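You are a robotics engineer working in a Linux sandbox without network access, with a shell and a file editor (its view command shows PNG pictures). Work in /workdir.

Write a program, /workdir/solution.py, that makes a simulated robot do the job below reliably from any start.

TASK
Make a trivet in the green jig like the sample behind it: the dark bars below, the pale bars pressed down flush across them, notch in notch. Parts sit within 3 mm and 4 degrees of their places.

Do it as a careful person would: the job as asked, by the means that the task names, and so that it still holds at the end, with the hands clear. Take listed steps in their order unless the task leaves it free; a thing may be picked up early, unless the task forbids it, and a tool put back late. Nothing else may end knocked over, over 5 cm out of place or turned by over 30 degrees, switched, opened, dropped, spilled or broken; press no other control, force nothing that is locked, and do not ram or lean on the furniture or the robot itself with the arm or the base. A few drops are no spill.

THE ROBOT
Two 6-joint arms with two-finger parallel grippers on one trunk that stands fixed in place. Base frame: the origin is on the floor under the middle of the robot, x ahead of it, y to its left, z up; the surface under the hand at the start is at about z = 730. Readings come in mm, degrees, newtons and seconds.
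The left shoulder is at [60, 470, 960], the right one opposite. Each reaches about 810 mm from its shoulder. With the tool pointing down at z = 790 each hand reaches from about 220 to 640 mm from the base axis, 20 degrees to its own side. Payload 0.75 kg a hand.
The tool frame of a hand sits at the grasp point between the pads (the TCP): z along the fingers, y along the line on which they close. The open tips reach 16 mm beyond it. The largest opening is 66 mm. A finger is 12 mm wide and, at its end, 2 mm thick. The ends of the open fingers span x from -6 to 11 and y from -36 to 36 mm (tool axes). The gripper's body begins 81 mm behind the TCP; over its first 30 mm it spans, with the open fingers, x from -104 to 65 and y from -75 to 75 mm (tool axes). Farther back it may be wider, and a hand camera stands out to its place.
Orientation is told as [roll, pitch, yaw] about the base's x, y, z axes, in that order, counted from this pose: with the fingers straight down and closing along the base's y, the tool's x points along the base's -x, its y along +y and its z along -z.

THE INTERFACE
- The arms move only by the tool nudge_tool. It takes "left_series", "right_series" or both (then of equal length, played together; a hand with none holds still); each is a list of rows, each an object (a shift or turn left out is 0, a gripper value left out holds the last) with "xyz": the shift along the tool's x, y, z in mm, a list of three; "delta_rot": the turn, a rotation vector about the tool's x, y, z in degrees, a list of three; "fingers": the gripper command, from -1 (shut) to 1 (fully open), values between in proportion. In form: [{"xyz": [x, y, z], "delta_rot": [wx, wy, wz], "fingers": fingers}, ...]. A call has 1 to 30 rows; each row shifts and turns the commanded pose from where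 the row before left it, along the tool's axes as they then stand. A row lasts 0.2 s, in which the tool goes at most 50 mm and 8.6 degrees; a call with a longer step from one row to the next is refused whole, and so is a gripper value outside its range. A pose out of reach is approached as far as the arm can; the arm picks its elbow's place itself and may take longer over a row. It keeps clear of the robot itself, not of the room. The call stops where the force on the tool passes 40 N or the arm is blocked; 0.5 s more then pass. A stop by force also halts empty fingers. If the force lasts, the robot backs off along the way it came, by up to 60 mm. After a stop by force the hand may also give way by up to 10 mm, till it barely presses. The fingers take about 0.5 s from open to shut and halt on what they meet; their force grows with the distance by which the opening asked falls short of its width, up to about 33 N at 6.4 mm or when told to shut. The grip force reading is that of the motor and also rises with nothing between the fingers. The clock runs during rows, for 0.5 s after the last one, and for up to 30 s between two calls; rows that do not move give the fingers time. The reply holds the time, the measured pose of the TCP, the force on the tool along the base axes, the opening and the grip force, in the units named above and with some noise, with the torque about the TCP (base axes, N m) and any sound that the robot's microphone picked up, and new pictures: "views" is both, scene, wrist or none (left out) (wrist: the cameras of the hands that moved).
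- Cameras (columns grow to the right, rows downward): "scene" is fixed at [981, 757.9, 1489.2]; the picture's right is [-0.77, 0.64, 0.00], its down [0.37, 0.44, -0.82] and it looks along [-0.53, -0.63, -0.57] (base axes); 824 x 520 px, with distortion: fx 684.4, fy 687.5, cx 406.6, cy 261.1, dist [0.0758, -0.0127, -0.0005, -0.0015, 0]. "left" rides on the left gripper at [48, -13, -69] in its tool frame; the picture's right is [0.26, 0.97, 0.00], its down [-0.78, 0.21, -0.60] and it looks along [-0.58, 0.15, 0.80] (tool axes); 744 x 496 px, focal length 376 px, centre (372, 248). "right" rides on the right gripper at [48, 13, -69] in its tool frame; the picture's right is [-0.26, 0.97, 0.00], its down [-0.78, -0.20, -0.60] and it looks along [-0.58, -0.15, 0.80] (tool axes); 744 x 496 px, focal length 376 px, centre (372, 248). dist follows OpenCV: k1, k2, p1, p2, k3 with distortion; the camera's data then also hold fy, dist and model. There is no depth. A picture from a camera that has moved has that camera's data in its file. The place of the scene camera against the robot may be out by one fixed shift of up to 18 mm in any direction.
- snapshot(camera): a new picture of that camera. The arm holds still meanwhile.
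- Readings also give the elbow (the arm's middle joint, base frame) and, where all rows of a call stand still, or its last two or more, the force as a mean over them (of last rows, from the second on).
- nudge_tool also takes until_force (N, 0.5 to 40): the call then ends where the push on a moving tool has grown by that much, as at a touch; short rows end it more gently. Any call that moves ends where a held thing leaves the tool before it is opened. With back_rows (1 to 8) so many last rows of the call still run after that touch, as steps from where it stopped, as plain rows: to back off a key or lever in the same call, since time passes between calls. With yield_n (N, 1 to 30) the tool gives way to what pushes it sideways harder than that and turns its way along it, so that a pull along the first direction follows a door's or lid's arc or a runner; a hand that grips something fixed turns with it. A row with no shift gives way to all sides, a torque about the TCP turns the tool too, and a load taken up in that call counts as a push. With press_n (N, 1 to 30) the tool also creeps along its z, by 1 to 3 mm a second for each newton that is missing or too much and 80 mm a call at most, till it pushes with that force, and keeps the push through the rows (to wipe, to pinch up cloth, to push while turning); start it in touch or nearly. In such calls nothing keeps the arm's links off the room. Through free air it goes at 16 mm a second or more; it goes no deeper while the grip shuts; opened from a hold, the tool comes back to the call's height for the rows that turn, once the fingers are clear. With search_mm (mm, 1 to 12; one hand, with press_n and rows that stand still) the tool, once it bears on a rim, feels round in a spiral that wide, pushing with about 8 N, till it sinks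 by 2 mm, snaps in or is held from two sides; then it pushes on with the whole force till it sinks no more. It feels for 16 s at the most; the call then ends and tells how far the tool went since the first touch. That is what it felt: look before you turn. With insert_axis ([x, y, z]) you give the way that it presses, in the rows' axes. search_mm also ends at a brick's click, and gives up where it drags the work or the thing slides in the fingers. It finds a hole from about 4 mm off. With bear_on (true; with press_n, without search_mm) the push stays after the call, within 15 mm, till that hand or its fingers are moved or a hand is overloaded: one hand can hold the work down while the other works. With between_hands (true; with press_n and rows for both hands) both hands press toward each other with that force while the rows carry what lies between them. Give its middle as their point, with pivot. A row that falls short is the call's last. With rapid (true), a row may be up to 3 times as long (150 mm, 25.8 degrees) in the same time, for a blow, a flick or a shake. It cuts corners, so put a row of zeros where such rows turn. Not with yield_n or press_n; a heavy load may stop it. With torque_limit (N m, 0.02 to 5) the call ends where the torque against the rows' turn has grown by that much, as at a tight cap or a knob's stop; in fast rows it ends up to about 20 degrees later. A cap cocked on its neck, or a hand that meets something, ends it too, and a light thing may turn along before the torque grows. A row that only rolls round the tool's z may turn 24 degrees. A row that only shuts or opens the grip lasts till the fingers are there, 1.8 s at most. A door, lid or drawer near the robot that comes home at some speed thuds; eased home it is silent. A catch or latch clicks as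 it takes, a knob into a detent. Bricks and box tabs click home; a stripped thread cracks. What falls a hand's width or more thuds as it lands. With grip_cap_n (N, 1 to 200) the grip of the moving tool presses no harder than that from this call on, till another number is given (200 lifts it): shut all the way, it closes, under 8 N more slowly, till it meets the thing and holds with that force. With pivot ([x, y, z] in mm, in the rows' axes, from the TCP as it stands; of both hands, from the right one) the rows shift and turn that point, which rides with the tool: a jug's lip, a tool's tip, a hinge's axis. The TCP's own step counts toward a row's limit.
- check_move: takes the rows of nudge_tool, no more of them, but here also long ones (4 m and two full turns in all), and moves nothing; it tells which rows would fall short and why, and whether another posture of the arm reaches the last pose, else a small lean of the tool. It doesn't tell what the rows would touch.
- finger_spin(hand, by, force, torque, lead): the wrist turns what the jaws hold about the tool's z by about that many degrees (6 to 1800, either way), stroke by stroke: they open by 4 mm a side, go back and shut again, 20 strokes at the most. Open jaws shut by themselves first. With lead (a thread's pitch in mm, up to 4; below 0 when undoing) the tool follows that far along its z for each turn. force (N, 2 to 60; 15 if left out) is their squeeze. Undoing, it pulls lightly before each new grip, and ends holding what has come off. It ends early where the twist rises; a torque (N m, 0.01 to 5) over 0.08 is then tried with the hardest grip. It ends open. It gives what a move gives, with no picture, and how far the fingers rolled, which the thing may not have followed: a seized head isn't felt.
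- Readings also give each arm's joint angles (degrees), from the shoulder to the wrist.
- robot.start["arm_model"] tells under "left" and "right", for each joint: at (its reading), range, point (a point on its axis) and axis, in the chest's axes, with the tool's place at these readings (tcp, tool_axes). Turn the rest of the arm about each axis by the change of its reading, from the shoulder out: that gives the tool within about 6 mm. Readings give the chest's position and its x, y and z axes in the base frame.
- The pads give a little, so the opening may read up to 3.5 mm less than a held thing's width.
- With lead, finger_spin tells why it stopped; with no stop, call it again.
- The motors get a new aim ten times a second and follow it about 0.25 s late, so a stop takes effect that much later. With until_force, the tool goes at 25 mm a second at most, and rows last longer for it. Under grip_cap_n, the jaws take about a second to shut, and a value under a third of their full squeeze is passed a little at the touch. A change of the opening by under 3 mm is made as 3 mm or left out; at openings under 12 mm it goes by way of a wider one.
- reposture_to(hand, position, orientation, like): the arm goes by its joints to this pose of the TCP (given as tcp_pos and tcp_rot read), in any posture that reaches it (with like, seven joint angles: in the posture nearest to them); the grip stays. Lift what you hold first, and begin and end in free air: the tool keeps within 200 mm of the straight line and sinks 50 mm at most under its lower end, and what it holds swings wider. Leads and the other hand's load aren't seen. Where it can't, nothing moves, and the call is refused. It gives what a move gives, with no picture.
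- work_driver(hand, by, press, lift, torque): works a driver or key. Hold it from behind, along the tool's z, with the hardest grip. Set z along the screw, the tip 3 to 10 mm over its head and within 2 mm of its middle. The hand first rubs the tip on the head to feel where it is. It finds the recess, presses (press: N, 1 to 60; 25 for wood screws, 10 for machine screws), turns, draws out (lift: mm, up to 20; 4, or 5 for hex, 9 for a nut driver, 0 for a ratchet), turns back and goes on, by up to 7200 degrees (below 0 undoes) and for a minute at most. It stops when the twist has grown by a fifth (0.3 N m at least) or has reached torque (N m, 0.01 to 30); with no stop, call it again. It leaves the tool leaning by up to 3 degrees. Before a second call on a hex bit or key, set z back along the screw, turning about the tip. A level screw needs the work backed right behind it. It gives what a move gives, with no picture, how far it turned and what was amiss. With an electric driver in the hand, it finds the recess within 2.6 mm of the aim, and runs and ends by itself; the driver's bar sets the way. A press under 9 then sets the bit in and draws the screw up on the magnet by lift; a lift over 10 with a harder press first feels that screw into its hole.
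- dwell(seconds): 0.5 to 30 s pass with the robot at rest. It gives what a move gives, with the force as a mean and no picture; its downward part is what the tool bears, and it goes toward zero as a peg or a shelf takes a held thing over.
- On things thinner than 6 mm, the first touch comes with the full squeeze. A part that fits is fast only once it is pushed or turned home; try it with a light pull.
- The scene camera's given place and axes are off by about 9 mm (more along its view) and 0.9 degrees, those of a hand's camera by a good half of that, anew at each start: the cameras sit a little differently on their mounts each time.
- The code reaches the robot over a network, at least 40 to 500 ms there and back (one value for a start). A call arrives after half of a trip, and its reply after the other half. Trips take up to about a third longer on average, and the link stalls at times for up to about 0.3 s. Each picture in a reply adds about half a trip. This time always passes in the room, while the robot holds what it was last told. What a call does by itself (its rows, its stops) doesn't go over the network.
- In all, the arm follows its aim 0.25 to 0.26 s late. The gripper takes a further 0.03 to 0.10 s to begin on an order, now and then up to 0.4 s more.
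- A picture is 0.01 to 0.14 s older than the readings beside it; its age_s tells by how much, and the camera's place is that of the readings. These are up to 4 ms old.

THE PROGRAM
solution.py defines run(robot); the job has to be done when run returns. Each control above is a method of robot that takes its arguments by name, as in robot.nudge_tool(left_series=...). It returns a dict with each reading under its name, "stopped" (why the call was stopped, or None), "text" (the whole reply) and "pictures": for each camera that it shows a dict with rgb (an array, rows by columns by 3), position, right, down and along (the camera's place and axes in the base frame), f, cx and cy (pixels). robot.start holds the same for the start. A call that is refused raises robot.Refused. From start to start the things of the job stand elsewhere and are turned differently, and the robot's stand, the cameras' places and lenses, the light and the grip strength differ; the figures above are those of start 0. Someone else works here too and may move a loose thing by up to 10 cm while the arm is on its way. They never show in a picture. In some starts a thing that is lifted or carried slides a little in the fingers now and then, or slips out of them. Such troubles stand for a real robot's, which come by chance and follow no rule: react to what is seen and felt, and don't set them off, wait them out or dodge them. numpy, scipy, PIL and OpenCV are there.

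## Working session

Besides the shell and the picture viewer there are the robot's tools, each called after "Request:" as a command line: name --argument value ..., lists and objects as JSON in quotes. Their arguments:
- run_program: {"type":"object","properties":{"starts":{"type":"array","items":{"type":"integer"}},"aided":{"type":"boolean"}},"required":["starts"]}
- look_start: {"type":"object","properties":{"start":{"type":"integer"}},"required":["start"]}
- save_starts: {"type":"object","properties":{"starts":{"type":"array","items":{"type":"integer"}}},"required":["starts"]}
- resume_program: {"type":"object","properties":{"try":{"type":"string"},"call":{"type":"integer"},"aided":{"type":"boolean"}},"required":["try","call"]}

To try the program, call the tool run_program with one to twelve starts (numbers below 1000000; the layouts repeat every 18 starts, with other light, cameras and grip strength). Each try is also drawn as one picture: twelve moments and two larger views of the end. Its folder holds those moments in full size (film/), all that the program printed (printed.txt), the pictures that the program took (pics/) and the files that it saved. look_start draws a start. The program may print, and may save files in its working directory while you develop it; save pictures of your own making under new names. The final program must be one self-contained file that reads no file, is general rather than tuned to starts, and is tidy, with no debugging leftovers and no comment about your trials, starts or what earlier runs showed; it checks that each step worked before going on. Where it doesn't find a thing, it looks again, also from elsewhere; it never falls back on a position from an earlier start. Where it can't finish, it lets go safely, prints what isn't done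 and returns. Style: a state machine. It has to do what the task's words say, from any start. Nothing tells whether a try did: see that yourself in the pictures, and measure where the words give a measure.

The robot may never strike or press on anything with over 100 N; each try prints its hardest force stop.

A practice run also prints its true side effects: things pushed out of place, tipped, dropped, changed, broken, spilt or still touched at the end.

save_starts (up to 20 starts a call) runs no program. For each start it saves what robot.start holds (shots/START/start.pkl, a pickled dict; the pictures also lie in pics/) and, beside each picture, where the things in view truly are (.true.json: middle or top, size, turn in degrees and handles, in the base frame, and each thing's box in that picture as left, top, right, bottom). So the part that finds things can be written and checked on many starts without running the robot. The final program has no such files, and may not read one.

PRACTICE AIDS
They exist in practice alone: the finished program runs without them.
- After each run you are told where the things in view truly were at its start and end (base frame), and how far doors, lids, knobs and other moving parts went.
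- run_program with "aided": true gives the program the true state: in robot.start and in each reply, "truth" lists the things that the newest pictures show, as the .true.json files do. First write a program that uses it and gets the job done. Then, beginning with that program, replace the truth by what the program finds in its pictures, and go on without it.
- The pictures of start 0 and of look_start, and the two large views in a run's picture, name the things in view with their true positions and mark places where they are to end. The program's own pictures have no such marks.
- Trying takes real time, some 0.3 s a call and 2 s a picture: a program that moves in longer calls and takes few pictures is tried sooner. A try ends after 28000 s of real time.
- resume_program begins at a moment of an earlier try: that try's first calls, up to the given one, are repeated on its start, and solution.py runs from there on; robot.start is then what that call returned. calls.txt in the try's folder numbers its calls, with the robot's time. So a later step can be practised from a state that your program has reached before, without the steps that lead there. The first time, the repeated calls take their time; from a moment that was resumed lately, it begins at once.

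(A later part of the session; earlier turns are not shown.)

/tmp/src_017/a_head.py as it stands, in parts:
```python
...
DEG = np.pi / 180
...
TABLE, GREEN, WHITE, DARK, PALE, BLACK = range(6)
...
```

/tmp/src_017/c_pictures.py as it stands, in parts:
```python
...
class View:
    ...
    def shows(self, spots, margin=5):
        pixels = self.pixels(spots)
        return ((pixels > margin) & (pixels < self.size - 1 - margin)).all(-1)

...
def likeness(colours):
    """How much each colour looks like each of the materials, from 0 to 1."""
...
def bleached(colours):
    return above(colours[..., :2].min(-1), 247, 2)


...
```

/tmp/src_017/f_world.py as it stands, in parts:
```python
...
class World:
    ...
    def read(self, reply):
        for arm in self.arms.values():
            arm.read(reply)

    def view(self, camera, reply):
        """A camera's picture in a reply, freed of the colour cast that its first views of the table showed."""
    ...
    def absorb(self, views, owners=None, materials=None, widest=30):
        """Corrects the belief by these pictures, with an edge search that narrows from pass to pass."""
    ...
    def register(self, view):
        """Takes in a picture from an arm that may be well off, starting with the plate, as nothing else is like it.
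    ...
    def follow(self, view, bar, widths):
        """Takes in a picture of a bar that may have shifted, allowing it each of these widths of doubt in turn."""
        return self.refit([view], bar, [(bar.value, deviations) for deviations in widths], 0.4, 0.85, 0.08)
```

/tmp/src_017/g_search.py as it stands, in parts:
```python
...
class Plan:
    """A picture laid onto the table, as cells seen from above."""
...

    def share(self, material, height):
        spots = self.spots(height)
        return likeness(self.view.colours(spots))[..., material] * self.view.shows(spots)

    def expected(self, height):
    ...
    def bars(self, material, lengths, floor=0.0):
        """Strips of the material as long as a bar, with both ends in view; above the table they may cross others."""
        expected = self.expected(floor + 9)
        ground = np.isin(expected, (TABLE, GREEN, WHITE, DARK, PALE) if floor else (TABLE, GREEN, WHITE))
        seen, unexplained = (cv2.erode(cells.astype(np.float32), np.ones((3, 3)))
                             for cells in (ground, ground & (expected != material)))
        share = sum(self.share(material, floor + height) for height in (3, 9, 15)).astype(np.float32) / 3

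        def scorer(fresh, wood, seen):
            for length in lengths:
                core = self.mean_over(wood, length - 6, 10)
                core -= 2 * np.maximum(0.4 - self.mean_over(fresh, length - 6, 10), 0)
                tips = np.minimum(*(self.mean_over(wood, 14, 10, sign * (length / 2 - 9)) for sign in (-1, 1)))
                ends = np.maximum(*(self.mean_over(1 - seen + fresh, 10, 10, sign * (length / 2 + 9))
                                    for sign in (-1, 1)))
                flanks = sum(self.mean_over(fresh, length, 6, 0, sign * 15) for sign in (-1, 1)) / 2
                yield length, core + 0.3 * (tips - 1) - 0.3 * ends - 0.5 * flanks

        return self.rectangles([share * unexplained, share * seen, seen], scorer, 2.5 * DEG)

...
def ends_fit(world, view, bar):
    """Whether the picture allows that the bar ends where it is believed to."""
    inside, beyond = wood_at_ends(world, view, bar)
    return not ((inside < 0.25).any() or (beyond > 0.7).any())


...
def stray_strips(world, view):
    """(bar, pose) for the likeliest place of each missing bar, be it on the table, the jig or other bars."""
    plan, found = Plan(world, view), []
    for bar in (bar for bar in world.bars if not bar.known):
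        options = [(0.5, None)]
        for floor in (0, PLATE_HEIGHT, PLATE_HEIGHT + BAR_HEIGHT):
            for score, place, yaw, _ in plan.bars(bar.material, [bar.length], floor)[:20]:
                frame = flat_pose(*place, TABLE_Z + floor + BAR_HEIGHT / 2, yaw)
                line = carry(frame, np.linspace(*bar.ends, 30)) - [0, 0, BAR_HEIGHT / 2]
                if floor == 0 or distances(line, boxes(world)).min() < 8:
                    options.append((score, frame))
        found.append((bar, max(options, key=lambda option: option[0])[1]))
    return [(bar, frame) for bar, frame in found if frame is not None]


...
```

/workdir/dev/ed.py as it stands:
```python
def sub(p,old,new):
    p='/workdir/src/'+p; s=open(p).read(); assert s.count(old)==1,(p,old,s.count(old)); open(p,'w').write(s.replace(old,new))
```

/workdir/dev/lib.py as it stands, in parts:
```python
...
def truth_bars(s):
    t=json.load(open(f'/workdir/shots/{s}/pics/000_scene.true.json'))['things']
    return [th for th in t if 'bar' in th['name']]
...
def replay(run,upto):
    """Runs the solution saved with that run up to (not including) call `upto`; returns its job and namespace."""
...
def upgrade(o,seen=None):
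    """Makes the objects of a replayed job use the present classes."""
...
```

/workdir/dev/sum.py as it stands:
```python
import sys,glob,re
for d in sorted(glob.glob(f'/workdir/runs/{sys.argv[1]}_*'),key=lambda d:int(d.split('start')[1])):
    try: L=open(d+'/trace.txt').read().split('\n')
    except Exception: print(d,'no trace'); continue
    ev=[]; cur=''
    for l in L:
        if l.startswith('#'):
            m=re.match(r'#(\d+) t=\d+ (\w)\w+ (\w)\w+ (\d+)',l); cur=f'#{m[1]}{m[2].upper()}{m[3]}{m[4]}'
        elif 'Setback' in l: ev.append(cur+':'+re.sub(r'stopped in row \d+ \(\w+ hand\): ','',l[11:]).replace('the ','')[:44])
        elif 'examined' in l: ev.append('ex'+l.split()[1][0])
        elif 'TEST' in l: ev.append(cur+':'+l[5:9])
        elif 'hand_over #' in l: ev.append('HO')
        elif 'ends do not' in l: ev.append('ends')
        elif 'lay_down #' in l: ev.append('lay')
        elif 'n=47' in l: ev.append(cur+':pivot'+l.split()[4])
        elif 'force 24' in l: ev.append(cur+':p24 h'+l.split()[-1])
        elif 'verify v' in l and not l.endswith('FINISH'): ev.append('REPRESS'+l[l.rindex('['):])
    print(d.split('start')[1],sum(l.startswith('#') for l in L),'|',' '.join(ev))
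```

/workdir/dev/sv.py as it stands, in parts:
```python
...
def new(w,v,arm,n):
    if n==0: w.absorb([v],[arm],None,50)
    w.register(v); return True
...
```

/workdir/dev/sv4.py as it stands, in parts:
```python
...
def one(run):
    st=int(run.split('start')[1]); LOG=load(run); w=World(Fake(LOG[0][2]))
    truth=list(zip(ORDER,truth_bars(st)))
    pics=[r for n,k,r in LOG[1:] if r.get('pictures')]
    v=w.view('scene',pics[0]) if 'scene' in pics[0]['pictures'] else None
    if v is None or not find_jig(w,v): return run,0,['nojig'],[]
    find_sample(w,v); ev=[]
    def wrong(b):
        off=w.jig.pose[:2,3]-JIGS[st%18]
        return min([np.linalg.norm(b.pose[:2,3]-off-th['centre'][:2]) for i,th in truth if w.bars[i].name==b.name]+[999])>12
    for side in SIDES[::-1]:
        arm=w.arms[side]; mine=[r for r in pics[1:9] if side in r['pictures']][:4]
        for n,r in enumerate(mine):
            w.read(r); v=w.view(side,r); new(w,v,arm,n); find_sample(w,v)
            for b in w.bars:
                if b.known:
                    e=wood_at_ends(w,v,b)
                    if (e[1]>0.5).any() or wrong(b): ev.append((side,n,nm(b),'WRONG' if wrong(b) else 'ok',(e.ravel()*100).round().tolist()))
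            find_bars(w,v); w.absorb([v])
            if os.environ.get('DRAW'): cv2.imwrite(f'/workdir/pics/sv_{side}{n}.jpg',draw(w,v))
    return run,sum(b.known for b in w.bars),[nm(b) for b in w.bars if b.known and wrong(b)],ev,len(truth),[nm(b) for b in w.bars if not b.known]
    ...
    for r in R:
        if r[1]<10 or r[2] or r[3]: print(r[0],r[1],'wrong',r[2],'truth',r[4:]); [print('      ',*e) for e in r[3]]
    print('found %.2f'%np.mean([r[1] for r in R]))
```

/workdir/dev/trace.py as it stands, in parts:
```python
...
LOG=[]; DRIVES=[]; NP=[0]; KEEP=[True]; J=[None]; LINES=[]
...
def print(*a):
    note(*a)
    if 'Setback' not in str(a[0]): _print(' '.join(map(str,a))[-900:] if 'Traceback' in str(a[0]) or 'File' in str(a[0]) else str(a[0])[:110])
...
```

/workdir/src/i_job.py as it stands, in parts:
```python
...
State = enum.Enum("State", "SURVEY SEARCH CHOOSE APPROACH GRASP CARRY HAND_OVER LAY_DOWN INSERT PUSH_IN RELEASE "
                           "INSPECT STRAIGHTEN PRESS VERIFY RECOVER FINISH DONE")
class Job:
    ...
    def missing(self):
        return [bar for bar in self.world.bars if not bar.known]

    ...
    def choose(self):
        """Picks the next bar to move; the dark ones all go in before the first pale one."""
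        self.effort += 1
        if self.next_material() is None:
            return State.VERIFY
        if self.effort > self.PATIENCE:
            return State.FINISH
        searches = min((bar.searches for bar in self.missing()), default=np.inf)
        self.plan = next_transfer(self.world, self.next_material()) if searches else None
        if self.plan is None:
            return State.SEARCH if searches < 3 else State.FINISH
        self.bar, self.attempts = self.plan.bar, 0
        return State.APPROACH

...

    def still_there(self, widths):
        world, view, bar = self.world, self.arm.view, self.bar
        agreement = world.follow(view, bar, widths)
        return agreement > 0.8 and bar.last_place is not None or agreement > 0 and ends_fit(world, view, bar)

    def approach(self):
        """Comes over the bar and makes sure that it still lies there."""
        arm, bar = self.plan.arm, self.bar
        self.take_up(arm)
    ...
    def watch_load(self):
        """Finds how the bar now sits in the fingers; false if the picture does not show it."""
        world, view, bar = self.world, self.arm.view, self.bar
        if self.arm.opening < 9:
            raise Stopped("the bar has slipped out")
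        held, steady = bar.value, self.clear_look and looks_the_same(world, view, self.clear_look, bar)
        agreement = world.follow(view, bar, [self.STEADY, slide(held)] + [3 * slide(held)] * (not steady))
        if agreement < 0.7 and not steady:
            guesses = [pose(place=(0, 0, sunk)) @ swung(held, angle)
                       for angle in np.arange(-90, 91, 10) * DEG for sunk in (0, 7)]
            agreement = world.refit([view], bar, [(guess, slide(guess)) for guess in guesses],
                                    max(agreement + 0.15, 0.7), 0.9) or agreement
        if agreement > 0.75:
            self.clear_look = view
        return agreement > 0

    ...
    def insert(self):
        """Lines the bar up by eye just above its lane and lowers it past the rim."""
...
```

```bash
cd /workdir; python3 - <<'E'
p='/workdir/dev/sv4.py'; s=open(p).read()
s=s.replace("truth=list(zip(ORDER,truth_bars(st)))","truth=list(zip(ORDER,truth_bars(st if os.path.exists(f'/workdir/shots/{st}') else st%18)))")
s=s.replace("""        for n,r in enumerate(mine):
            w.read(r); v=w.view(side,r); new(w,v,arm,n);""","""        w.read(mine[2]); w.absorb([w.view(side,r) for r in [LOG[0][2]]+mine[1:3]],[arm],None,50)
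        for n,r in enumerate(mine):
            w.read(r); v=w.view(side,r); w.register(v);""")
s=s.replace("""        if r[1]<10 or r[2] or r[3]: print(r[0],r[1],'wrong',r[2],'truth',r[4:]); [print('      ',*e) for e in r[3]]""","""        if r[1]<10 or r[2]: print(r[0],r[1],'wrong',r[2],r[5:],end='; ')""")
open(p,'w').write(s)
E
time dev/py dev/sv4.py
```

```text
010_start39 9 wrong [] (['p124'],); 010_start42 8 wrong [] (['p218', 'p124'],); 010_start46 8 wrong [] (['p190', 'p124'],); 010_start48 9 wrong [] (['d124'],); 010_start49 9 wrong [] (['p124'],); 010_start51 9 wrong [] (['p190'],); 010_start52 8 wrong [] (['d218', 'p124'],); 012_start62 9 wrong [] (['p124'],); 012_start63 9 wrong [] (['d218'],); 012_start8 9 wrong [] (['p124'],); 013_start100 9 wrong [] (['p124'],); 013_start102 9 wrong [] (['p124'],); 013_start104 8 wrong [] (['d124', 'p124'],); 013_start105 7 wrong [] (['d190', 'p190', 'p124'],); 013_start106 7 wrong [] (['d218', 'd124', 'p124'],); 013_start107 7 wrong [] (['p124', 'p190', 'p124'],); 013_start108 9 wrong [] (['p124'],); 013_start111 8 wrong [] (['d190', 'p124'],); 014_start107 8 wrong [] (['p190', 'p124'],); 014_start112 9 wrong [] (['p124'],); 014_start113 7 wrong [] (['d218', 'd190', 'p124'],); 014_start114 9 wrong [] (['p218'],); 014_start116 8 wrong [] (['p218', 'p124'],); 014_start118 7 wrong [] (['d124', 'p190', 'p124'],); 014_start120 9 wrong [] (['p124'],); 014_start122 9 wrong [] (['p124'],); 017_start123 6 wrong [] (['d218', 'd190', 'p190', 'p124'],); 017_start124 8 wrong [] (['d218', 'd124'],); 017_start125 9 wrong [] (['p190'],); 017_start126 9 wrong [] (['p124'],); 017_start127 9 wrong [] (['d124'],); 017_start129 9 wrong [] (['d190'],); 017_start131 8 wrong [] (['d190', 'p124'],); 017_start132 8 wrong [] (['p218', 'p124'],); 017_start133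 8 wrong [] (['d124', 'p124'],); 017_start134 9 wrong [] (['p124'],); 018_start125 9 wrong [] (['p190'],); 018_start129 9 wrong [] (['d190'],); 018_start134 9 wrong [] (['p124'],); 019_start135 8 wrong [] (['d218', 'p124'],); 019_start140 9 wrong [] (['p124'],); 019_start141 6 wrong [] (['d218', 'd190', 'p190', 'p124'],); 019_start142 8 wrong [] (['d218', 'p124'],); 019_start143 8 wrong [] (['p190', 'p124'],); 019_start146 9 wrong [] (['p124'],); 019_start179 8 wrong [] (['p190', 'p124'],); found 8.90
real	9m23.915s
user	18m16.655s
sys	0m11.025s
```

```bash
cd /workdir; dev/py - <<'E'
import sys; sys.path.insert(0,'dev')
from ed import sub
sub('g_search.py','''    def share(self, material, height):
        spots = self.spots(height)
        return likeness(self.view.colours(spots))[..., material] * self.view.shows(spots)
''','''    def share(self, material, height, glare=0.0):
        """How much each cell looks like the material; one that is washed out counts as much as `glare`."""
        spots = self.spots(height)
        colours = self.view.colours(spots)
        return np.maximum(likeness(colours)[..., material], glare * bleached(colours)) * self.view.shows(spots)
''')
sub('g_search.py','''        share = sum(self.share(material, floor + height) for height in (3, 9, 15)).astype(np.float32) / 3
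''','''        glare = 0.9 * (material == PALE)
        share = sum(self.share(material, floor + height, glare) for height in (3, 9, 15)).astype(np.float32) / 3
''')
E
cat > dev/t140.py <<'E'
from lib import *
for upto in (243,244,245):
    j,m,LOG=replay('019_start140',upto+1); upgrade(j); w=j.world; v=j.arm.view
    P=Plan(w,v)
    for floor in (0,12,30):
        print('  ',floor,[(round(float(s),2),p.round(),round(y/DEG)) for s,p,y,_ in P.bars(PALE,[218.],floor)[:4]])
E
dev/py dev/t140.py | grep -v Setb;  time dev/py dev/sv4.py | tail -c 1500
```

```text
   0 [(0.36, array([ 559., -185.]), 22), (0.34, array([ 559., -185.]), 20)]
   12 [(0.55, array([ 563., -184.]), 22), (0.54, array([ 565., -184.]), 20), (0.46, array([ 567., -179.]), 18), (0.32, array([ 562., -183.]), 25)]
   30 [(0.47, array([ 566., -181.]), 22), (0.46, array([ 566., -182.]), 20), (0.35, array([ 566., -180.]), 18)]
   0 []
   12 []
   30 []
   0 [(0.36, array([ 567., -185.]), 20), (0.33, array([ 559., -187.]), 22), (0.31, array([ 555., -188.]), 25)]
   12 [(0.59, array([ 564., -184.]), 20), (0.53, array([ 562., -184.]), 22), (0.52, array([ 564., -182.]), 18), (0.43, array([ 563., -178.]), 15)]
   30 [(0.48, array([ 568., -179.]), 22), (0.45, array([ 567., -179.]), 20), (0.39, array([ 565., -180.]), 18), (0.35, array([ 615., -160.]), 20)]
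Still running in the background as job /tmp/bash_jobs.1000/a1ad789e63b9 (pid 10848).
```

```bash
cd /workdir; grep -E "n=(38|47) [01]\.[0-9]+  " runs/01[03479]_*/trace.txt | cut -c6-150 | head -30; echo; for f in runs/01[347]_*/trace.txt; do grep -E "fit v[0-9]+ (carry|insert|lay_down) n=[23] " $f | awk '{print $5}'; done | sort -n | awk '{a[int($1*10)]++} END{for(i=0;i<10;i++) print i/10,a[i]}'; for f in runs/01[347]_*/trace.txt; do grep -E "fit v[0-9]+ approach n=[23] " $f | awk '{print $5}'; done | sort -n | awk '{a[int($1*10)]++} END{for(i=0;i<10;i++) print i/10,a[i]}'
```

```text
010_start50/trace.txt:   fit v170 insert n=47 0.83  bar [38.4 -0.1  0.2] [0.2 0.2 0. ] tool [-0.  0.  0.] op 13.3
010_start50/trace.txt:   fit v259 carry n=47 0.75  bar [-18.5  -0.6 -65.2] [ 0.8 87.3 -1.2] tool [-0. -0.  0.] op 13.3
010_start52/trace.txt:   fit v35 carry n=47 0.84  bar [32.  -0.3 -8.4] [ 0.4  0.3 -0.2] tool [0. 0. 0.] op 13.2
013_start107/trace.txt:   fit v162 carry n=47 0.88  bar [35.5 -0.1 -0.6] [ 0.  -0.2  0. ] tool [-0. -0.  0.] op 13.3
013_start107/trace.txt:   fit v446 lay_down n=47 0.75  bar [0.3 0.1 2.3] [0.1 1.6 0.1] tool [-0.  0. -0.] op 13.3
013_start107/trace.txt:   fit v448 carry n=47 0.73  bar [ 2.1  0.2 -1.7] [ 0.1 -3.2  0.1] tool [ 0. -0.  0.] op 13.3
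013_start110/trace.txt:   fit v27 insert n=47 0.82  bar [ 5.2 -0.   9.4] [-0.3 26.1 -0.1] tool [ 0.  0. -0.] op 13.0
013_start110/trace.txt:   fit v31 insert n=47 0.85  bar [-5.1  0.  -7.6] [ -0.5 -16.9   0.2] tool [-0.  0.  0.] op 13.0
014_start112/trace.txt:   fit v79 carry n=47 0.79  bar [39.3  0.2 -0.4] [ 0.1 -0.7  0.2] tool [0. 0. 0.] op 13.3
014_start112/trace.txt:   fit v82 insert n=47 0.85  bar [40.1  0.4 -0.4] [0.  0.4 0. ] tool [ 0. -0. -0.] op 13.3
019_start140/trace.txt:   fit v100 carry n=38 0.70  bar [12.3 -0.4  8.5] [ 2.5 45.1  1.8] tool [ 0.  0. -0.] op 13.2

0 6
0.1 
0.2 
0.3 
0.4 5
0.5 14
0.6 24
0.7 42
0.8 408
0.9 1196
0 20
0.1 
0.2 
0.3 
0.4 
0.5 1
0.6 7
0.7 13
0.8 158
0.9 747
```

```bash
cat /tmp/bash_jobs.1000/a1ad789e63b9/stdout | tail -c 1600; cat /tmp/bash_jobs.1000/a1ad789e63b9/stderr
```

```text
, array([ 567., -179.]), 20), (0.39, array([ 565., -180.]), 18), (0.35, array([ 615., -160.]), 20)]
] (['p124'],); 013_start104 8 wrong [] (['d124', 'p124'],); 013_start105 7 wrong [] (['d190', 'p190', 'p124'],); 013_start106 7 wrong [] (['d218', 'd124', 'p124'],); 013_start107 7 wrong [] (['p124', 'p190', 'p124'],); 013_start108 9 wrong [] (['p124'],); 013_start111 8 wrong [] (['d190', 'p124'],); 014_start107 8 wrong [] (['p190', 'p124'],); 014_start112 9 wrong [] (['p124'],); 014_start113 7 wrong [] (['d218', 'd190', 'p124'],); 014_start114 9 wrong [] (['p218'],); 014_start116 9 wrong [] (['p124'],); 014_start118 7 wrong [] (['d124', 'p190', 'p124'],); 014_start120 9 wrong [] (['p124'],); 014_start122 9 wrong [] (['p124'],); 017_start123 6 wrong [] (['d218', 'd190', 'p190', 'p124'],); 017_start124 8 wrong [] (['d218', 'd124'],); 017_start125 9 wrong [] (['p190'],); 017_start126 9 wrong [] (['p124'],); 017_start127 9 wrong [] (['d124'],); 017_start129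 9 wrong [] (['d190'],); 017_start131 8 wrong [] (['d190', 'p124'],); 017_start132 8 wrong [] (['p218', 'p124'],); 017_start133 8 wrong [] (['d124', 'p124'],); 017_start134 9 wrong [] (['p124'],); 018_start125 9 wrong [] (['p190'],); 018_start129 9 wrong [] (['d190'],); 018_start134 9 wrong [] (['p124'],); 019_start135 8 wrong [] (['d218', 'p124'],); 019_start140 9 wrong [] (['p124'],); 019_start141 6 wrong [] (['d218', 'd190', 'p190', 'p124'],); 019_start142 8 wrong [] (['d218', 'p124'],); 019_start143 8 wrong [] (['p190', 'p124'],); 019_start146 9 wrong [] (['p124'],); 019_start179 8 wrong [] (['p190', 'p124'],); found 8.93

real	10m36.783s
user	20m22.279s
sys	0m14.585s
```

```bash
cd /workdir; dev/py - <<'E'
import sys; sys.path.insert(0,'dev')
from ed import sub
sub('g_search.py',"options = [(0.5, None)]","options = [(0.5 - 0.07 * bar.searches, None)]")
sub('i_job.py',"max(agreement + 0.15, 0.7), 0.9) or agreement","max(agreement + 0.15, 0.77), 0.9) or agreement")
sub('i_job.py','''    def still_there(self, widths):
        world, view, bar = self.world, self.arm.view, self.bar
        agreement = world.follow(view, bar, widths)
        return agreement > 0.8 and bar.last_place is not None or agreement > 0 and ends_fit(world, view, bar)
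''','''    def still_there(self, widths):
        """Whether the bar is seen where it was, and so plainly that no missing bar can be lying on it."""
        world, view, bar = self.world, self.arm.view, self.bar
        agreement = world.follow(view, bar, widths)
        if agreement > 0.8 and bar.last_place is not None:
            return True
        return agreement > 0.7 * bool(self.missing()) and ends_fit(world, view, bar)
''')
sub('i_job.py',"        if self.effort > self.PATIENCE:\n            return State.FINISH","        if self.effort > self.PATIENCE or any(bar.jams > 5 for bar in self.world.bars):\n            return State.FINISH")
E
dev/mk; cp -r src /tmp/src_020; awk 'length>120' src/*.py
```

```text
(no output)
```

Request:
run_program --starts '[146,200,201,202,203,204,205,206,207,208,209,210]'

```text
start 146: the program ran to its end; ended at 775 s after 401 calls; force stops 0; side effects: none; picture: runs/020_start146/film.png
truly, at the start (base frame, mm): long trivet bar middle [607.0, 272.0, 739.0], turned 1.0 degrees; medium trivet bar middle [558.0, 227.0, 739.0], turned 1.0 degrees; medium trivet bar middle [536.0, 354.0, 739.0], turned -32.0 degrees; short trivet bar middle [377.0, 257.0, 739.0], turned -93.0 degrees; short trivet bar middle [422.0, 279.0, 739.0], turned -93.0 degrees; long trivet bar middle [561.0, -153.0, 739.0], turned -4.0 degrees; medium trivet bar middle [557.0, -101.0, 739.0], turned -8.0 degrees; medium trivet bar middle [605.0, -212.0, 739.0], turned -3.0 degrees; short trivet bar middle [336.0, -126.0, 739.0], turned -95.0 degrees; short trivet bar middle [397.0, -156.0, 739.0], turned -69.0 degrees
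truly, at the end (base frame, mm): long trivet bar middle [519.0, 60.0, 751.0], turned 0.0 degrees; medium trivet bar middle [519.0, 22.0, 751.0], turned 0.0 degrees; medium trivet bar middle [520.0, 98.0, 751.0], turned 0.0 degrees; short trivet bar middle [520.0, 136.0, 751.0], turned 0.0 degrees; short trivet bar middle [519.0, -16.0, 751.0], turned 0.0 degrees; long trivet bar middle [520.0, 60.0, 751.0], turned 90.0 degrees; medium trivet bar middle [482.0, 60.0, 751.0], turned 90.0 degrees; medium trivet bar middle [557.0, 61.0, 751.0], turned -90.0 degrees; short trivet bar middle [444.0, 60.0, 751.0], turned -90.0 degrees; short trivet bar middle [595.0, 61.0, 751.0], turned -90.0 degrees; tea light middle [610.0, 547.0, 738.0], turned -90.0 degrees; burner cup middle [610.0, 625.0, 739.0], turned -90.0 degrees; fondue fork middle [624.0, 710.0, 818.0], turned -90.0 degrees
setbacks 0 calls 402 clock 774.7 real 1168 cpu 73

start 200: the program ran to its end; ended at 745 s after 406 calls; force stops 0; side effects: none; picture: runs/020_start200/film.png
truly, at the start (base frame, mm): long trivet bar middle [607.0, 272.0, 739.0], turned 1.0 degrees; medium trivet bar middle [558.0, 226.0, 739.0], turned 1.0 degrees; medium trivet bar middle [536.0, 354.0, 739.0], turned -32.0 degrees; short trivet bar middle [377.0, 257.0, 739.0], turned -93.0 degrees; short trivet bar middle [422.0, 279.0, 739.0], turned -93.0 degrees; long trivet bar middle [561.0, -154.0, 739.0], turned -4.0 degrees; medium trivet bar middle [557.0, -101.0, 739.0], turned -8.0 degrees; medium trivet bar middle [605.0, -212.0, 739.0], turned -3.0 degrees; short trivet bar middle [335.0, -126.0, 739.0], turned -95.0 degrees; short trivet bar middle [397.0, -156.0, 739.0], turned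 -69.0 degrees; sample sign middle [790.0, 255.0, 750.0], turned -90.0 degrees
truly, at the end (base frame, mm): long trivet bar middle [520.0, 60.0, 751.0], turned 0.0 degrees; medium trivet bar middle [520.0, 98.0, 751.0], turned 0.0 degrees; medium trivet bar middle [520.0, 22.0, 751.0], turned 0.0 degrees; short trivet bar middle [520.0, 136.0, 751.0], turned 0.0 degrees; short trivet bar middle [519.0, -16.0, 751.0], turned 180.0 degrees; long trivet bar middle [520.0, 60.0, 751.0], turned 90.0 degrees; medium trivet bar middle [482.0, 60.0, 751.0], turned 90.0 degrees; medium trivet bar middle [557.0, 60.0, 751.0], turned -90.0 degrees; short trivet bar middle [444.0, 60.0, 751.0], turned -90.0 degrees; short trivet bar middle [596.0, 60.0, 751.0], turned -90.0 degrees
setbacks 0 calls 407 clock 745.2 real 1163 cpu 66

start 201: the program ran to its end; ended at 873 s after 402 calls; force stops 0; side effects: none; picture: runs/020_start201/film.png
truly, at the start (base frame, mm): long trivet bar middle [533.0, 150.0, 739.0], turned 1.0 degrees; medium trivet bar middle [495.0, 107.0, 739.0], turned 2.0 degrees; medium trivet bar middle [610.0, 231.0, 739.0], turned -27.0 degrees; short trivet bar middle [293.0, 98.0, 739.0], turned -74.0 degrees; short trivet bar middle [361.0, 218.0, 739.0], turned -87.0 degrees; long trivet bar middle [501.0, -240.0, 739.0], turned 0.0 degrees; medium trivet bar middle [561.0, -189.0, 739.0], turned 3.0 degrees; medium trivet bar middle [526.0, -283.0, 739.0], turned -2.0 degrees; short trivet bar middle [315.0, -228.0, 739.0], turned -91.0 degrees; short trivet bar middle [369.0, -253.0, 739.0], turned -89.0 degrees
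truly, at the end (base frame, mm): long trivet bar middle [470.0, -40.0, 751.0], turned 0.0 degrees; medium trivet bar middle [469.0, -78.0, 751.0], turned 180.0 degrees; medium trivet bar middle [470.0, -2.0, 751.0], turned 0.0 degrees; short trivet bar middle [469.0, 36.0, 751.0], turned 0.0 degrees; short trivet bar middle [470.0, -116.0, 751.0], turned 180.0 degrees; long trivet bar middle [470.0, -40.0, 751.0], turned 90.0 degrees; medium trivet bar middle [507.0, -41.0, 751.0], turned 90.0 degrees; medium trivet bar middle [432.0, -40.0, 751.0], turned 90.0 degrees; short trivet bar middle [394.0, -40.0, 751.0], turned -90.0 degrees; short trivet bar middle [545.0, -41.0, 751.0], turned 90.0 degrees; tea light middle [560.0, 447.0, 738.0], turned -90.0 degrees; burner cup middle [560.0, 525.0, 739.0], turned -90.0 degrees; fork holder middle [640.0, 610.0, 773.0], turned 0.0 degrees
setbacks 1 calls 403 clock 872.6 real 1267 cpu 54

start 202: the program ran to its end; ended at 642 s after 358 calls; force stops 0; side effects: none; picture: runs/020_start202/film.png
truly, at the start (base frame, mm): long trivet bar middle [482.0, 72.0, 739.0], turned -1.0 degrees; medium trivet bar middle [550.0, 22.0, 739.0], turned 0.0 degrees; medium trivet bar middle [549.0, 135.0, 739.0], turned -9.0 degrees; short trivet bar middle [252.0, 28.0, 739.0], turned -81.0 degrees; short trivet bar middle [319.0, 83.0, 739.0], turned -94.0 degrees; long trivet bar middle [459.0, -341.0, 739.0], turned -2.0 degrees; medium trivet bar middle [541.0, -282.0, 739.0], turned 4.0 degrees; medium trivet bar middle [434.0, -401.0, 739.0], turned 6.0 degrees; short trivet bar middle [258.0, -295.0, 739.0], turned -78.0 degrees; short trivet bar middle [307.0, -397.0, 739.0], turned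 -93.0 degrees; sample trivet middle [690.0, -140.0, 739.0], turned -90.0 degrees; tea light middle [510.0, 347.0, 738.0], turned -90.0 degrees
truly, at the end (base frame, mm): long trivet bar middle [419.0, -140.0, 751.0], turned 180.0 degrees; medium trivet bar middle [419.0, -178.0, 751.0], turned 180.0 degrees; medium trivet bar middle [420.0, -102.0, 751.0], turned 180.0 degrees; short trivet bar middle [420.0, -65.0, 751.0], turned 180.0 degrees; short trivet bar middle [419.0, -217.0, 751.0], turned 0.0 degrees; long trivet bar middle [420.0, -140.0, 751.0], turned 90.0 degrees; medium trivet bar middle [458.0, -140.0, 751.0], turned 90.0 degrees; medium trivet bar middle [382.0, -140.0, 751.0], turned 90.0 degrees; short trivet bar middle [495.0, -141.0, 751.0], turned -90.0 degrees; short trivet bar middle [344.0, -140.0, 751.0], turned -90.0 degrees; fondue fork middle [524.0, 510.0, 818.0], turned -90.0 degrees; fondue fork middle [568.0, 510.0, 818.0], turned -90.0 degrees; burner cup middle [510.0, 425.0, 739.0], turned -90.0 degrees; tea light middle [510.0, 347.0, 738.0], turned -90.0 degrees; fondue fork middle [612.0, 510.0, 818.0], turned -90.0 degrees; fork holder middle [590.0, 510.0, 773.0], turned 0.0 degrees
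setbacks 0 calls 359 clock 642.3 real 1012 cpu 57

start 203: the program ran to its end; ended at 778 s after 391 calls; force stops 0; side effects: none; picture: runs/020_start203/film.png
truly, at the start (base frame, mm): long trivet bar middle [494.0, 59.0, 739.0], turned 4.0 degrees; medium trivet bar middle [537.0, 1.0, 739.0], turned -1.0 degrees; medium trivet bar middle [480.0, 160.0, 739.0], turned 28.0 degrees; short trivet bar middle [300.0, -16.0, 739.0], turned -87.0 degrees; short trivet bar middle [354.0, 69.0, 739.0], turned -88.0 degrees; long trivet bar middle [588.0, -343.0, 739.0], turned 2.0 degrees; medium trivet bar middle [482.0, -293.0, 739.0], turned 0.0 degrees; medium trivet bar middle [576.0, -414.0, 739.0], turned 3.0 degrees; short trivet bar middle [307.0, -274.0, 739.0], turned -95.0 degrees; short trivet bar middle [407.0, -378.0, 739.0], turned -75.0 degrees
truly, at the end (base frame, mm): long trivet bar middle [469.0, -141.0, 751.0], turned 0.0 degrees; medium trivet bar middle [469.0, -179.0, 751.0], turned 0.0 degrees; medium trivet bar middle [469.0, -103.0, 751.0], turned 180.0 degrees; short trivet bar middle [469.0, -217.0, 751.0], turned 180.0 degrees; short trivet bar middle [469.0, -65.0, 751.0], turned 180.0 degrees; long trivet bar middle [469.0, -141.0, 751.0], turned 90.0 degrees; medium trivet bar middle [508.0, -140.0, 751.0], turned 90.0 degrees; medium trivet bar middle [432.0, -140.0, 751.0], turned 90.0 degrees; short trivet bar middle [394.0, -140.0, 751.0], turned -90.0 degrees; short trivet bar middle [545.0, -141.0, 751.0], turned 90.0 degrees; fondue fork middle [574.0, 510.0, 818.0], turned -90.0 degrees; burner cup middle [560.0, 425.0, 739.0], turned -90.0 degrees; fondue fork middle [618.0, 510.0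, 818.0], turned -90.0 degrees; tea light middle [560.0, 347.0, 738.0], turned -90.0 degrees; fondue fork middle [662.0, 510.0, 818.0], turned -90.0 degrees; fork holder middle [640.0, 510.0, 773.0], turned 0.0 degrees
Not done: the pale 218 mm bar is not in its place.
setbacks 0 calls 392 clock 777.5 real 1188 cpu 96

start 204: the program ran to its end; ended at 742 s after 391 calls; force stops 0; side effects: none; picture: runs/020_start204/film.png
truly, at the start (base frame, mm): long trivet bar middle [558.0, 157.0, 739.0], turned 4.0 degrees; medium trivet bar middle [505.0, 112.0, 739.0], turned -4.0 degrees; medium trivet bar middle [577.0, 215.0, 739.0], turned 13.0 degrees; short trivet bar middle [324.0, 110.0, 739.0], turned -94.0 degrees; short trivet bar middle [420.0, 222.0, 739.0], turned -91.0 degrees; long trivet bar middle [497.0, -244.0, 739.0], turned 2.0 degrees; medium trivet bar middle [558.0, -205.0, 739.0], turned 2.0 degrees; medium trivet bar middle [539.0, -323.0, 739.0], turned 16.0 degrees; short trivet bar middle [275.0, -188.0, 739.0], turned -88.0 degrees; short trivet bar middle [309.0, -179.0, 739.0], turned -92.0 degrees
truly, at the end (base frame, mm): long trivet bar middle [469.0, -41.0, 751.0], turned 0.0 degrees; medium trivet bar middle [469.0, -3.0, 751.0], turned 0.0 degrees; medium trivet bar middle [469.0, -79.0, 751.0], turned 180.0 degrees; short trivet bar middle [470.0, 35.0, 751.0], turned 0.0 degrees; short trivet bar middle [470.0, -117.0, 751.0], turned -180.0 degrees; long trivet bar middle [470.0, -40.0, 751.0], turned 90.0 degrees; medium trivet bar middle [508.0, -41.0, 751.0], turned 90.0 degrees; medium trivet bar middle [432.0, -40.0, 751.0], turned 90.0 degrees; short trivet bar middle [394.0,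 -41.0, 751.0], turned -90.0 degrees; short trivet bar middle [545.0, -41.0, 751.0], turned 90.0 degrees; tea light middle [560.0, 447.0, 738.0], turned -90.0 degrees; fondue fork middle [574.0, 610.0, 818.0], turned -90.0 degrees; burner cup middle [560.0, 525.0, 739.0], turned -90.0 degrees; fondue fork middle [618.0, 610.0, 818.0], turned -90.0 degrees; fork holder middle [640.0, 610.0, 773.0], turned 0.0 degrees
setbacks 0 calls 392 clock 741.5 real 1121 cpu 65

start 205: the program ran to its end; ended at 786 s after 393 calls; force stops 0; side effects: none; picture: runs/020_start205/film.png
truly, at the start (base frame, mm): long trivet bar middle [517.0, 166.0, 739.0], turned 2.0 degrees; medium trivet bar middle [538.0, 125.0, 739.0], turned -1.0 degrees; medium trivet bar middle [489.0, 226.0, 739.0], turned -13.0 degrees; short trivet bar middle [299.0, 211.0, 739.0], turned -74.0 degrees; short trivet bar middle [367.0, 169.0, 739.0], turned -94.0 degrees; long trivet bar middle [522.0, -243.0, 739.0], turned -3.0 degrees; medium trivet bar middle [511.0, -189.0, 739.0], turned -4.0 degrees; medium trivet bar middle [506.0, -320.0, 739.0], turned -10.0 degrees; short trivet bar middle [301.0, -260.0, 739.0], turned -86.0 degrees; short trivet bar middle [360.0, -232.0, 739.0], turned -72.0 degrees
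truly, at the end (base frame, mm): long trivet bar middle [470.0, -40.0, 751.0], turned 0.0 degrees; medium trivet bar middle [470.0, -78.0, 751.0], turned 180.0 degrees; medium trivet bar middle [470.0, -2.0, 751.0], turned 0.0 degrees; short trivet bar middle [470.0, 36.0, 751.0], turned 0.0 degrees; short trivet bar middle [470.0, -116.0, 751.0], turned -180.0 degrees; long trivet bar middle [470.0, -40.0, 751.0], turned 90.0 degrees; medium trivet bar middle [508.0, -40.0, 751.0], turned 90.0 degrees; medium trivet bar middle [432.0, -40.0, 751.0], turned 90.0 degrees; short trivet bar middle [545.0, -41.0, 751.0], turned 90.0 degrees; short trivet bar middle [394.0, -41.0, 751.0], turned -90.0 degrees; tea light middle [560.0, 447.0, 738.0], turned -90.0 degrees
setbacks 0 calls 394 clock 785.5 real 1171 cpu 62

start 206: the program ran to its end; ended at 689 s after 362 calls; force stops 0; side effects: none; picture: runs/020_start206/film.png
truly, at the start (base frame, mm): long trivet bar middle [462.0, 212.0, 739.0], turned -7.0 degrees; medium trivet bar middle [527.0, 154.0, 739.0], turned -1.0 degrees; medium trivet bar middle [461.0, 277.0, 739.0], turned 5.0 degrees; short trivet bar middle [239.0, 176.0, 739.0], turned -86.0 degrees; short trivet bar middle [305.0, 235.0, 739.0], turned -87.0 degrees; long trivet bar middle [495.0, -188.0, 739.0], turned -4.0 degrees; medium trivet bar middle [546.0, -137.0, 739.0], turned -1.0 degrees; medium trivet bar middle [449.0, -263.0, 739.0], turned -6.0 degrees; short trivet bar middle [272.0, -249.0, 739.0], turned -97.0 degrees; short trivet bar middle [249.0, -99.0, 739.0], turned -98.0 degrees; tea light middle [510.0, 497.0, 738.0], turned -90.0 degrees; sample sign middle [690.0, 205.0, 750.0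], turned -90.0 degrees; burner cup middle [510.0, 575.0, 739.0], turned -90.0 degrees; fondue pot middle [669.0, 535.0, 765.0], turned 0.0 degrees; fondue fork middle [524.0, 660.0, 818.0], turned -90.0 degrees
truly, at the end (base frame, mm): long trivet bar middle [420.0, 10.0, 751.0], turned 0.0 degrees; medium trivet bar middle [420.0, -28.0, 751.0], turned 0.0 degrees; medium trivet bar middle [420.0, 48.0, 751.0], turned 0.0 degrees; short trivet bar middle [420.0, -66.0, 751.0], turned -180.0 degrees; short trivet bar middle [420.0, 86.0, 751.0], turned 0.0 degrees; long trivet bar middle [420.0, 10.0, 751.0], turned -90.0 degrees; medium trivet bar middle [458.0, 10.0, 751.0], turned 90.0 degrees; medium trivet bar middle [382.0, 10.0, 751.0], turned 90.0 degrees; short trivet bar middle [344.0, 10.0, 751.0], turned -90.0 degrees; short trivet bar middle [496.0, 10.0, 751.0], turned 90.0 degrees; tea light middle [510.0, 497.0, 738.0], turned -90.0 degrees; burner cup middle [510.0, 575.0, 739.0], turned -90.0 degrees; fondue pot middle [669.0, 535.0, 765.0], turned 0.0 degrees; fork holder middle [590.0, 660.0, 773.0], turned 0.0 degrees
setbacks 1 calls 363 clock 688.6 real 1076 cpu 54

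start 207: the program ran to its end; ended at 707 s after 388 calls; force stops 0; side effects: none; picture: runs/020_start207/film.png
truly, at the start (base frame, mm): long trivet bar middle [496.0, 116.0, 739.0], turned 3.0 degrees; medium trivet bar middle [486.0, 76.0, 739.0], turned 0.0 degrees; medium trivet bar middle [524.0, 201.0, 739.0], turned 20.0 degrees; short trivet bar middle [295.0, 124.0, 739.0], turned 108.0 degrees; short trivet bar middle [353.0, 110.0, 739.0], turned -86.0 degrees; long trivet bar middle [491.0, -293.0, 739.0], turned 7.0 degrees; medium trivet bar middle [565.0, -232.0, 739.0], turned 4.0 degrees; medium trivet bar middle [503.0, -371.0, 739.0], turned -4.0 degrees; short trivet bar middle [301.0, -245.0, 739.0], turned -90.0 degrees; short trivet bar middle [351.0, -304.0, 739.0], turned -96.0 degrees; sample trivet middle [740.0, -90.0, 739.0], turned -90.0 degrees
truly, at the end (base frame, mm): long trivet bar middle [469.0, -91.0, 751.0], turned 180.0 degrees; medium trivet bar middle [470.0, -129.0, 751.0], turned 0.0 degrees; medium trivet bar middle [469.0, -53.0, 751.0], turned 0.0 degrees; short trivet bar middle [470.0, -167.0, 751.0], turned 180.0 degrees; short trivet bar middle [469.0, -15.0, 751.0], turned 180.0 degrees; long trivet bar middle [470.0, -90.0, 751.0], turned 90.0 degrees; medium trivet bar middle [507.0, -91.0, 751.0], turned 90.0 degrees; medium trivet bar middle [432.0, -90.0, 751.0], turned 90.0 degrees; short trivet bar middle [393.0, -91.0, 751.0], turned -90.0 degrees; short trivet bar middle [545.0, -91.0, 751.0], turned 90.0 degrees; tea light middle [560.0, 397.0, 738.0], turned -90.0 degrees; burner cup middle [560.0, 475.0, 739.0], turned -90.0 degrees
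setbacks 2 calls 389 clock 706.6 real 1095 cpu 60

start 208: the program ran to its end; ended at 716 s after 359 calls; force stops 0; side effects: none; picture: runs/020_start208/film.png
truly, at the start (base frame, mm): long trivet bar middle [505.0, 225.0, 739.0], turned 0.0 degrees; medium trivet bar middle [493.0, 182.0, 739.0], turned -1.0 degrees; medium trivet bar middle [469.0, 262.0, 739.0], turned 1.0 degrees; short trivet bar middle [226.0, 242.0, 739.0], turned -93.0 degrees; short trivet bar middle [293.0, 225.0, 739.0], turned -69.0 degrees; long trivet bar middle [496.0, -181.0, 739.0], turned 0.0 degrees; medium trivet bar middle [467.0, -134.0, 739.0], turned 6.0 degrees; medium trivet bar middle [471.0, -284.0, 739.0], turned -6.0 degrees; short trivet bar middle [242.0, -156.0, 739.0], turned -82.0 degrees; short trivet bar middle [319.0, -183.0, 739.0], turned -118.0 degrees; tea light middle [510.0, 497.0, 738.0], turned -90.0 degrees; burner cup middle [510.0, 575.0, 739.0], turned -90.0 degrees; fondue fork middle [524.0, 660.0, 818.0], turned -90.0 degrees; fondue pot middle [670.0, 535.0, 765.0], turned 0.0 degrees; fondue fork middle [568.0, 660.0, 818.0], turned -90.0 degrees; sample sign middle [690.0, 205.0, 750.0], turned -90.0 degrees
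truly, at the end (base frame, mm): long trivet bar middle [420.0, 10.0, 751.0], turned 0.0 degrees; medium trivet bar middle [420.0, -28.0, 751.0], turned 0.0 degrees; medium trivet bar middle [420.0, 48.0, 751.0], turned 0.0 degrees; short trivet bar middle [420.0, -67.0, 751.0], turned 0.0 degrees; short trivet bar middle [420.0, 85.0, 751.0], turned 0.0 degrees; long trivet bar middle [420.0, 10.0, 751.0], turned 90.0 degrees; medium trivet bar middle [458.0, 10.0, 751.0], turned 90.0 degrees; medium trivet bar middle [382.0, 10.0, 751.0], turned 90.0 degrees; short trivet bar middle [496.0, 10.0, 751.0], turned -90.0 degrees; short trivet bar middle [344.0, 10.0, 751.0], turned -90.0 degrees; tea light middle [510.0, 497.0, 738.0], turned -90.0 degrees
setbacks 1 calls 360 clock 715.5 real 1117 cpu 70

start 209: the program ran to its end; ended at 972 s after 441 calls; force stops 0; side effects: none; picture: runs/020_start209/film.png
truly, at the start (base frame, mm): long trivet bar middle [617.0, 163.0, 739.0], turned -7.0 degrees; medium trivet bar middle [579.0, 94.0, 739.0], turned 0.0 degrees; medium trivet bar middle [556.0, 255.0, 739.0], turned 15.0 degrees; short trivet bar middle [357.0, 189.0, 739.0], turned 71.0 degrees; short trivet bar middle [422.0, 168.0, 739.0], turned -88.0 degrees; long trivet bar middle [608.0, -255.0, 739.0], turned -3.0 degrees; medium trivet bar middle [576.0, -199.0, 739.0], turned 0.0 degrees; medium trivet bar middle [526.0, -340.0, 739.0], turned 0.0 degrees; short trivet bar middle [356.0, -245.0, 739.0], turned -93.0 degrees; short trivet bar middle [399.0, -296.0, 739.0], turned -93.0 degrees
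truly, at the end (base frame, mm): long trivet bar middle [519.0, -41.0, 751.0], turned 0.0 degrees; medium trivet bar middle [519.0, -79.0, 751.0], turned 0.0 degrees; medium trivet bar middle [519.0, -3.0, 751.0], turned 0.0 degrees; short trivet bar middle [519.0, -116.0, 751.0], turned 0.0 degrees; short trivet bar middle [520.0, 36.0, 751.0], turned 0.0 degrees; long trivet bar middle [520.0, -40.0, 751.0], turned 90.0 degrees; medium trivet bar middle [558.0, -40.0, 751.0], turned 90.0 degrees; medium trivet bar middle [482.0, -40.0, 751.0], turned -90.0 degrees; short trivet bar middle [444.0, -40.0, 751.0], turned 90.0 degrees; short trivet bar middle [595.0, -41.0, 751.0], turned 90.0 degrees; tea light middle [610.0, 447.0, 738.0], turned -90.0 degrees; fondue fork middle [624.0, 610.0, 818.0], turned -90.0 degrees; burner cup middle [610.0, 525.0, 739.0], turned -90.0 degrees; fondue fork middle [668.0, 610.0, 818.0], turned -90.0 degrees
setbacks 2 calls 442 clock 971.5 real 1425 cpu 84

start 210: the program ran to its end; ended at 822 s after 423 calls; force stops 0; side effects: none; picture: runs/020_start210/film.png
truly, at the start (base frame, mm): long trivet bar middle [612.0, 154.0, 739.0], turned 0.0 degrees; medium trivet bar middle [588.0, 114.0, 739.0], turned 5.0 degrees; medium trivet bar middle [582.0, 190.0, 739.0], turned -4.0 degrees; short trivet bar middle [345.0, 197.0, 739.0], turned -105.0 degrees; short trivet bar middle [448.0, 220.0, 739.0], turned -99.0 degrees; long trivet bar middle [624.0, -250.0, 739.0], turned 6.0 degrees; medium trivet bar middle [582.0, -187.0, 739.0], turned 4.0 degrees; medium trivet bar middle [601.0, -326.0, 739.0], turned -8.0 degrees; short trivet bar middle [351.0, -178.0, 739.0], turned -99.0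 degrees; short trivet bar middle [436.0, -286.0, 739.0], turned -71.0 degrees
truly, at the end (base frame, mm): long trivet bar middle [519.0, -41.0, 751.0], turned 180.0 degrees; medium trivet bar middle [519.0, -3.0, 751.0], turned 0.0 degrees; medium trivet bar middle [519.0, -79.0, 751.0], turned 180.0 degrees; short trivet bar middle [520.0, 36.0, 751.0], turned -180.0 degrees; short trivet bar middle [519.0, -117.0, 751.0], turned 180.0 degrees; long trivet bar middle [520.0, -40.0, 751.0], turned 90.0 degrees; medium trivet bar middle [558.0, -40.0, 751.0], turned 90.0 degrees; medium trivet bar middle [482.0, -41.0, 751.0], turned -90.0 degrees; short trivet bar middle [444.0, -40.0, 751.0], turned -90.0 degrees; short trivet bar middle [595.0, -41.0, 751.0], turned 90.0 degrees; tea light middle [610.0, 447.0, 738.0], turned -90.0 degrees; fondue fork middle [624.0, 610.0, 818.0], turned -90.0 degrees; burner cup middle [610.0, 525.0, 739.0], turned -90.0 degrees; fondue fork middle [668.0, 610.0, 818.0], turned -90.0 degrees
setbacks 1 calls 424 clock 822.3 real 1231 cpu 68
```

```bash
cd /workdir; dev/py dev/sum.py 020; grep -E "verify v|examined|search #|inspect [\[(]" runs/020_start203/trace.txt | tail -14 | cut -c1-330; tail -60 runs/020_start203/trace.txt | grep -v "creep\|hover\|calib" | cut -c1-150 | tail -32
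```

```text
146 14 | exT lay ends exT lay
200 14 | exT lay ends exT lay
201 12 | lay lay #277Rp124:PUSH_IN: bar did not go down
202 12 | lay ends exT
203 11 | lay REPRESS['p218'] -> CHOOSE exF exT REPRESS['p218'] -> CHOOSE exF exT
204 13 | lay lay ends exT
205 12 | lay exT
206 10 | #230Rp218:PUSH_IN: bar did not go down
207 13 | #107Ld190:GRASP: held thing left tool; commanded pose  exT lay #229Rp218:PUSH_IN: bar did not go down ends exT
208 10 | #170Rp124:INSERT: bar rests on rim
209 15 | #118Ld218:GRASP: held thing left tool; commanded pose  exT #161Ld190:LAY_DOWN: held thing left tool; commanded po exT HO lay lay ends exT
210 14 | #82Ld124:GRASP: held thing left tool; commanded pose  exT lay lay lay
   inspect [0.8 3. ] [ 0. -1. 90.] -> PRESS
   inspect [0.4 1.9] [ 1. -0. 90.] -> PRESS
   inspect [0.5 1.4] [ 1. -0. 90.] -> PRESS
   inspect [0.1 0.2] [ 1.  0. 90.] -> PRESS
   inspect [0.6 0.5] [ 1.  0. 90.] -> PRESS
   verify v86 [('d124', [0.2, 1.6]), ('d190', [0.3, -0.1]), ('d218', [0.1, 0.1]), ('d190', [0.2, -0.4]), ('d124', [0.1, 0.5]), ('p124', [0.2, 1.2]), ('p190', [0.5, 0.6]), ('p190', [0.3, 1.8]), ('p124', [0.4, 0.4])] ['p218'] -> CHOOSE
   examined False [387.9  41.1 739. ] [  0.   0. 147.]
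   examined True [ 466.9 -137.5  751.5] [ 1. -0. 90.]
   search #356 -> PRESS
   verify v93 [('d124', [0.3, 1.5]), ('d190', [0.4, 0.1]), ('d218', [0.1, 0.0]), ('d190', [0.2, -0.3]), ('d124', [0.0, -0.1]), ('p124', [0.1, 1.4]), ('p190', [0.5, 0.5]), ('p190', [0.3, 1.6]), ('p124', [0.4, 0.4])] ['p218'] -> CHOOSE
   examined False [384.2  36.8 751. ] [  0.   0. 145.]
   examined True [ 466.7 -137.9  751.4] [ 0. -0. 90.]
   search #377 -> PRESS
   verify v100 [('d124', [0.3, 1.3]), ('d190', [0.3, -0.6]), ('d218', [0.1, 0.1]), ('d190', [0.3, -0.0]), ('d124', [0.1, 0.3]), ('p124', [0.2, 1.2]), ('p190', [0.5, 0.7]), ('p218', [0.6, 3.2]), ('p190', [0.4, 1.4]), ('p124', [0.5, 0.6])] ['p218'] -> FINISH
   find v87 right []
   find v88 right []
   examine p218 at [387.9  41.1 739. ] [  0.   0. 147.]
   fit v89 search n=18 0.00 (0.01) bar [0. 0. 0.] [0. 0. 0.] tool [0. 0. 0.] op 66.0
   examined False [387.9  41.1 739. ] [  0.   0. 147.]
   find v90 right []
   examine p218 at [ 470. -140.  751.] [ 0.  0. 90.]
   fit v91 search n=18 0.93  bar [-3.1  2.5  0.5] [ 0.   1.1 -0. ] tool [0. 0. 0.] op 66.0
   fit v92 search n=12 0.93  bar [-0.  0.  0.] [-0.   1.1  0. ] tool [0. 0. 0.] op 66.0
   examined True [ 466.9 -137.5  751.5] [ 1. -0. 90.]
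   search #356 -> PRESS
   press_on right lean 1 p218 force 17 h -0.2
   press_on right lean 0 p218 force 17 h -0.2
   press #366 -> CHOOSE
   verify v93 [('d124', [0.3, 1.5]), ('d190', [0.4, 0.1]), ('d218', [0.1, 0.0]), ('d190', [0.2, -0.3]), ('d124', [0.0, -0.1]), ('p124', [0.1, 1.4]), (
   find v94 right []
   find v95 right []
   examine p218 at [384.2  36.8 751. ] [  0.   0. 145.]
   fit v96 search n=18 0.00 (0.02) bar [0. 0. 0.] [0. 0. 0.] tool [0. 0. 0.] op 66.0
   examined False [384.2  36.8 751. ] [  0.   0. 145.]
   find v97 right []
   examine p218 at [ 468. -136.  751.] [ 0.  0. 90.]
   fit v98 search n=18 0.92  bar [-1.3 -1.9  0.4] [0.2 0.4 0.1] tool [0. 0. 0.] op 66.0
   fit v99 search n=12 0.92  bar [-0. -0. -0.] [0.  0.4 0. ] tool [0. 0. 0.] op 66.0
   examined True [ 466.7 -137.9  751.4] [ 0. -0. 90.]
   search #377 -> PRESS
   press_on right lean 1 p218 force 17 h -0.1
   press_on right lean 1 p218 force 17 h -0.0
   press #388 -> CHOOSE
   verify v100 [('d124', [0.3, 1.3]), ('d190', [0.3, -0.6]), ('d218', [0.1, 0.1]), ('d190', [0.3, -0.0]), ('d124', [0.1, 0.3]), ('p124', [0.2, 1.2]), 
   finish #391 -> DONE
Not done: the pale 218 mm bar is not in its place.
```

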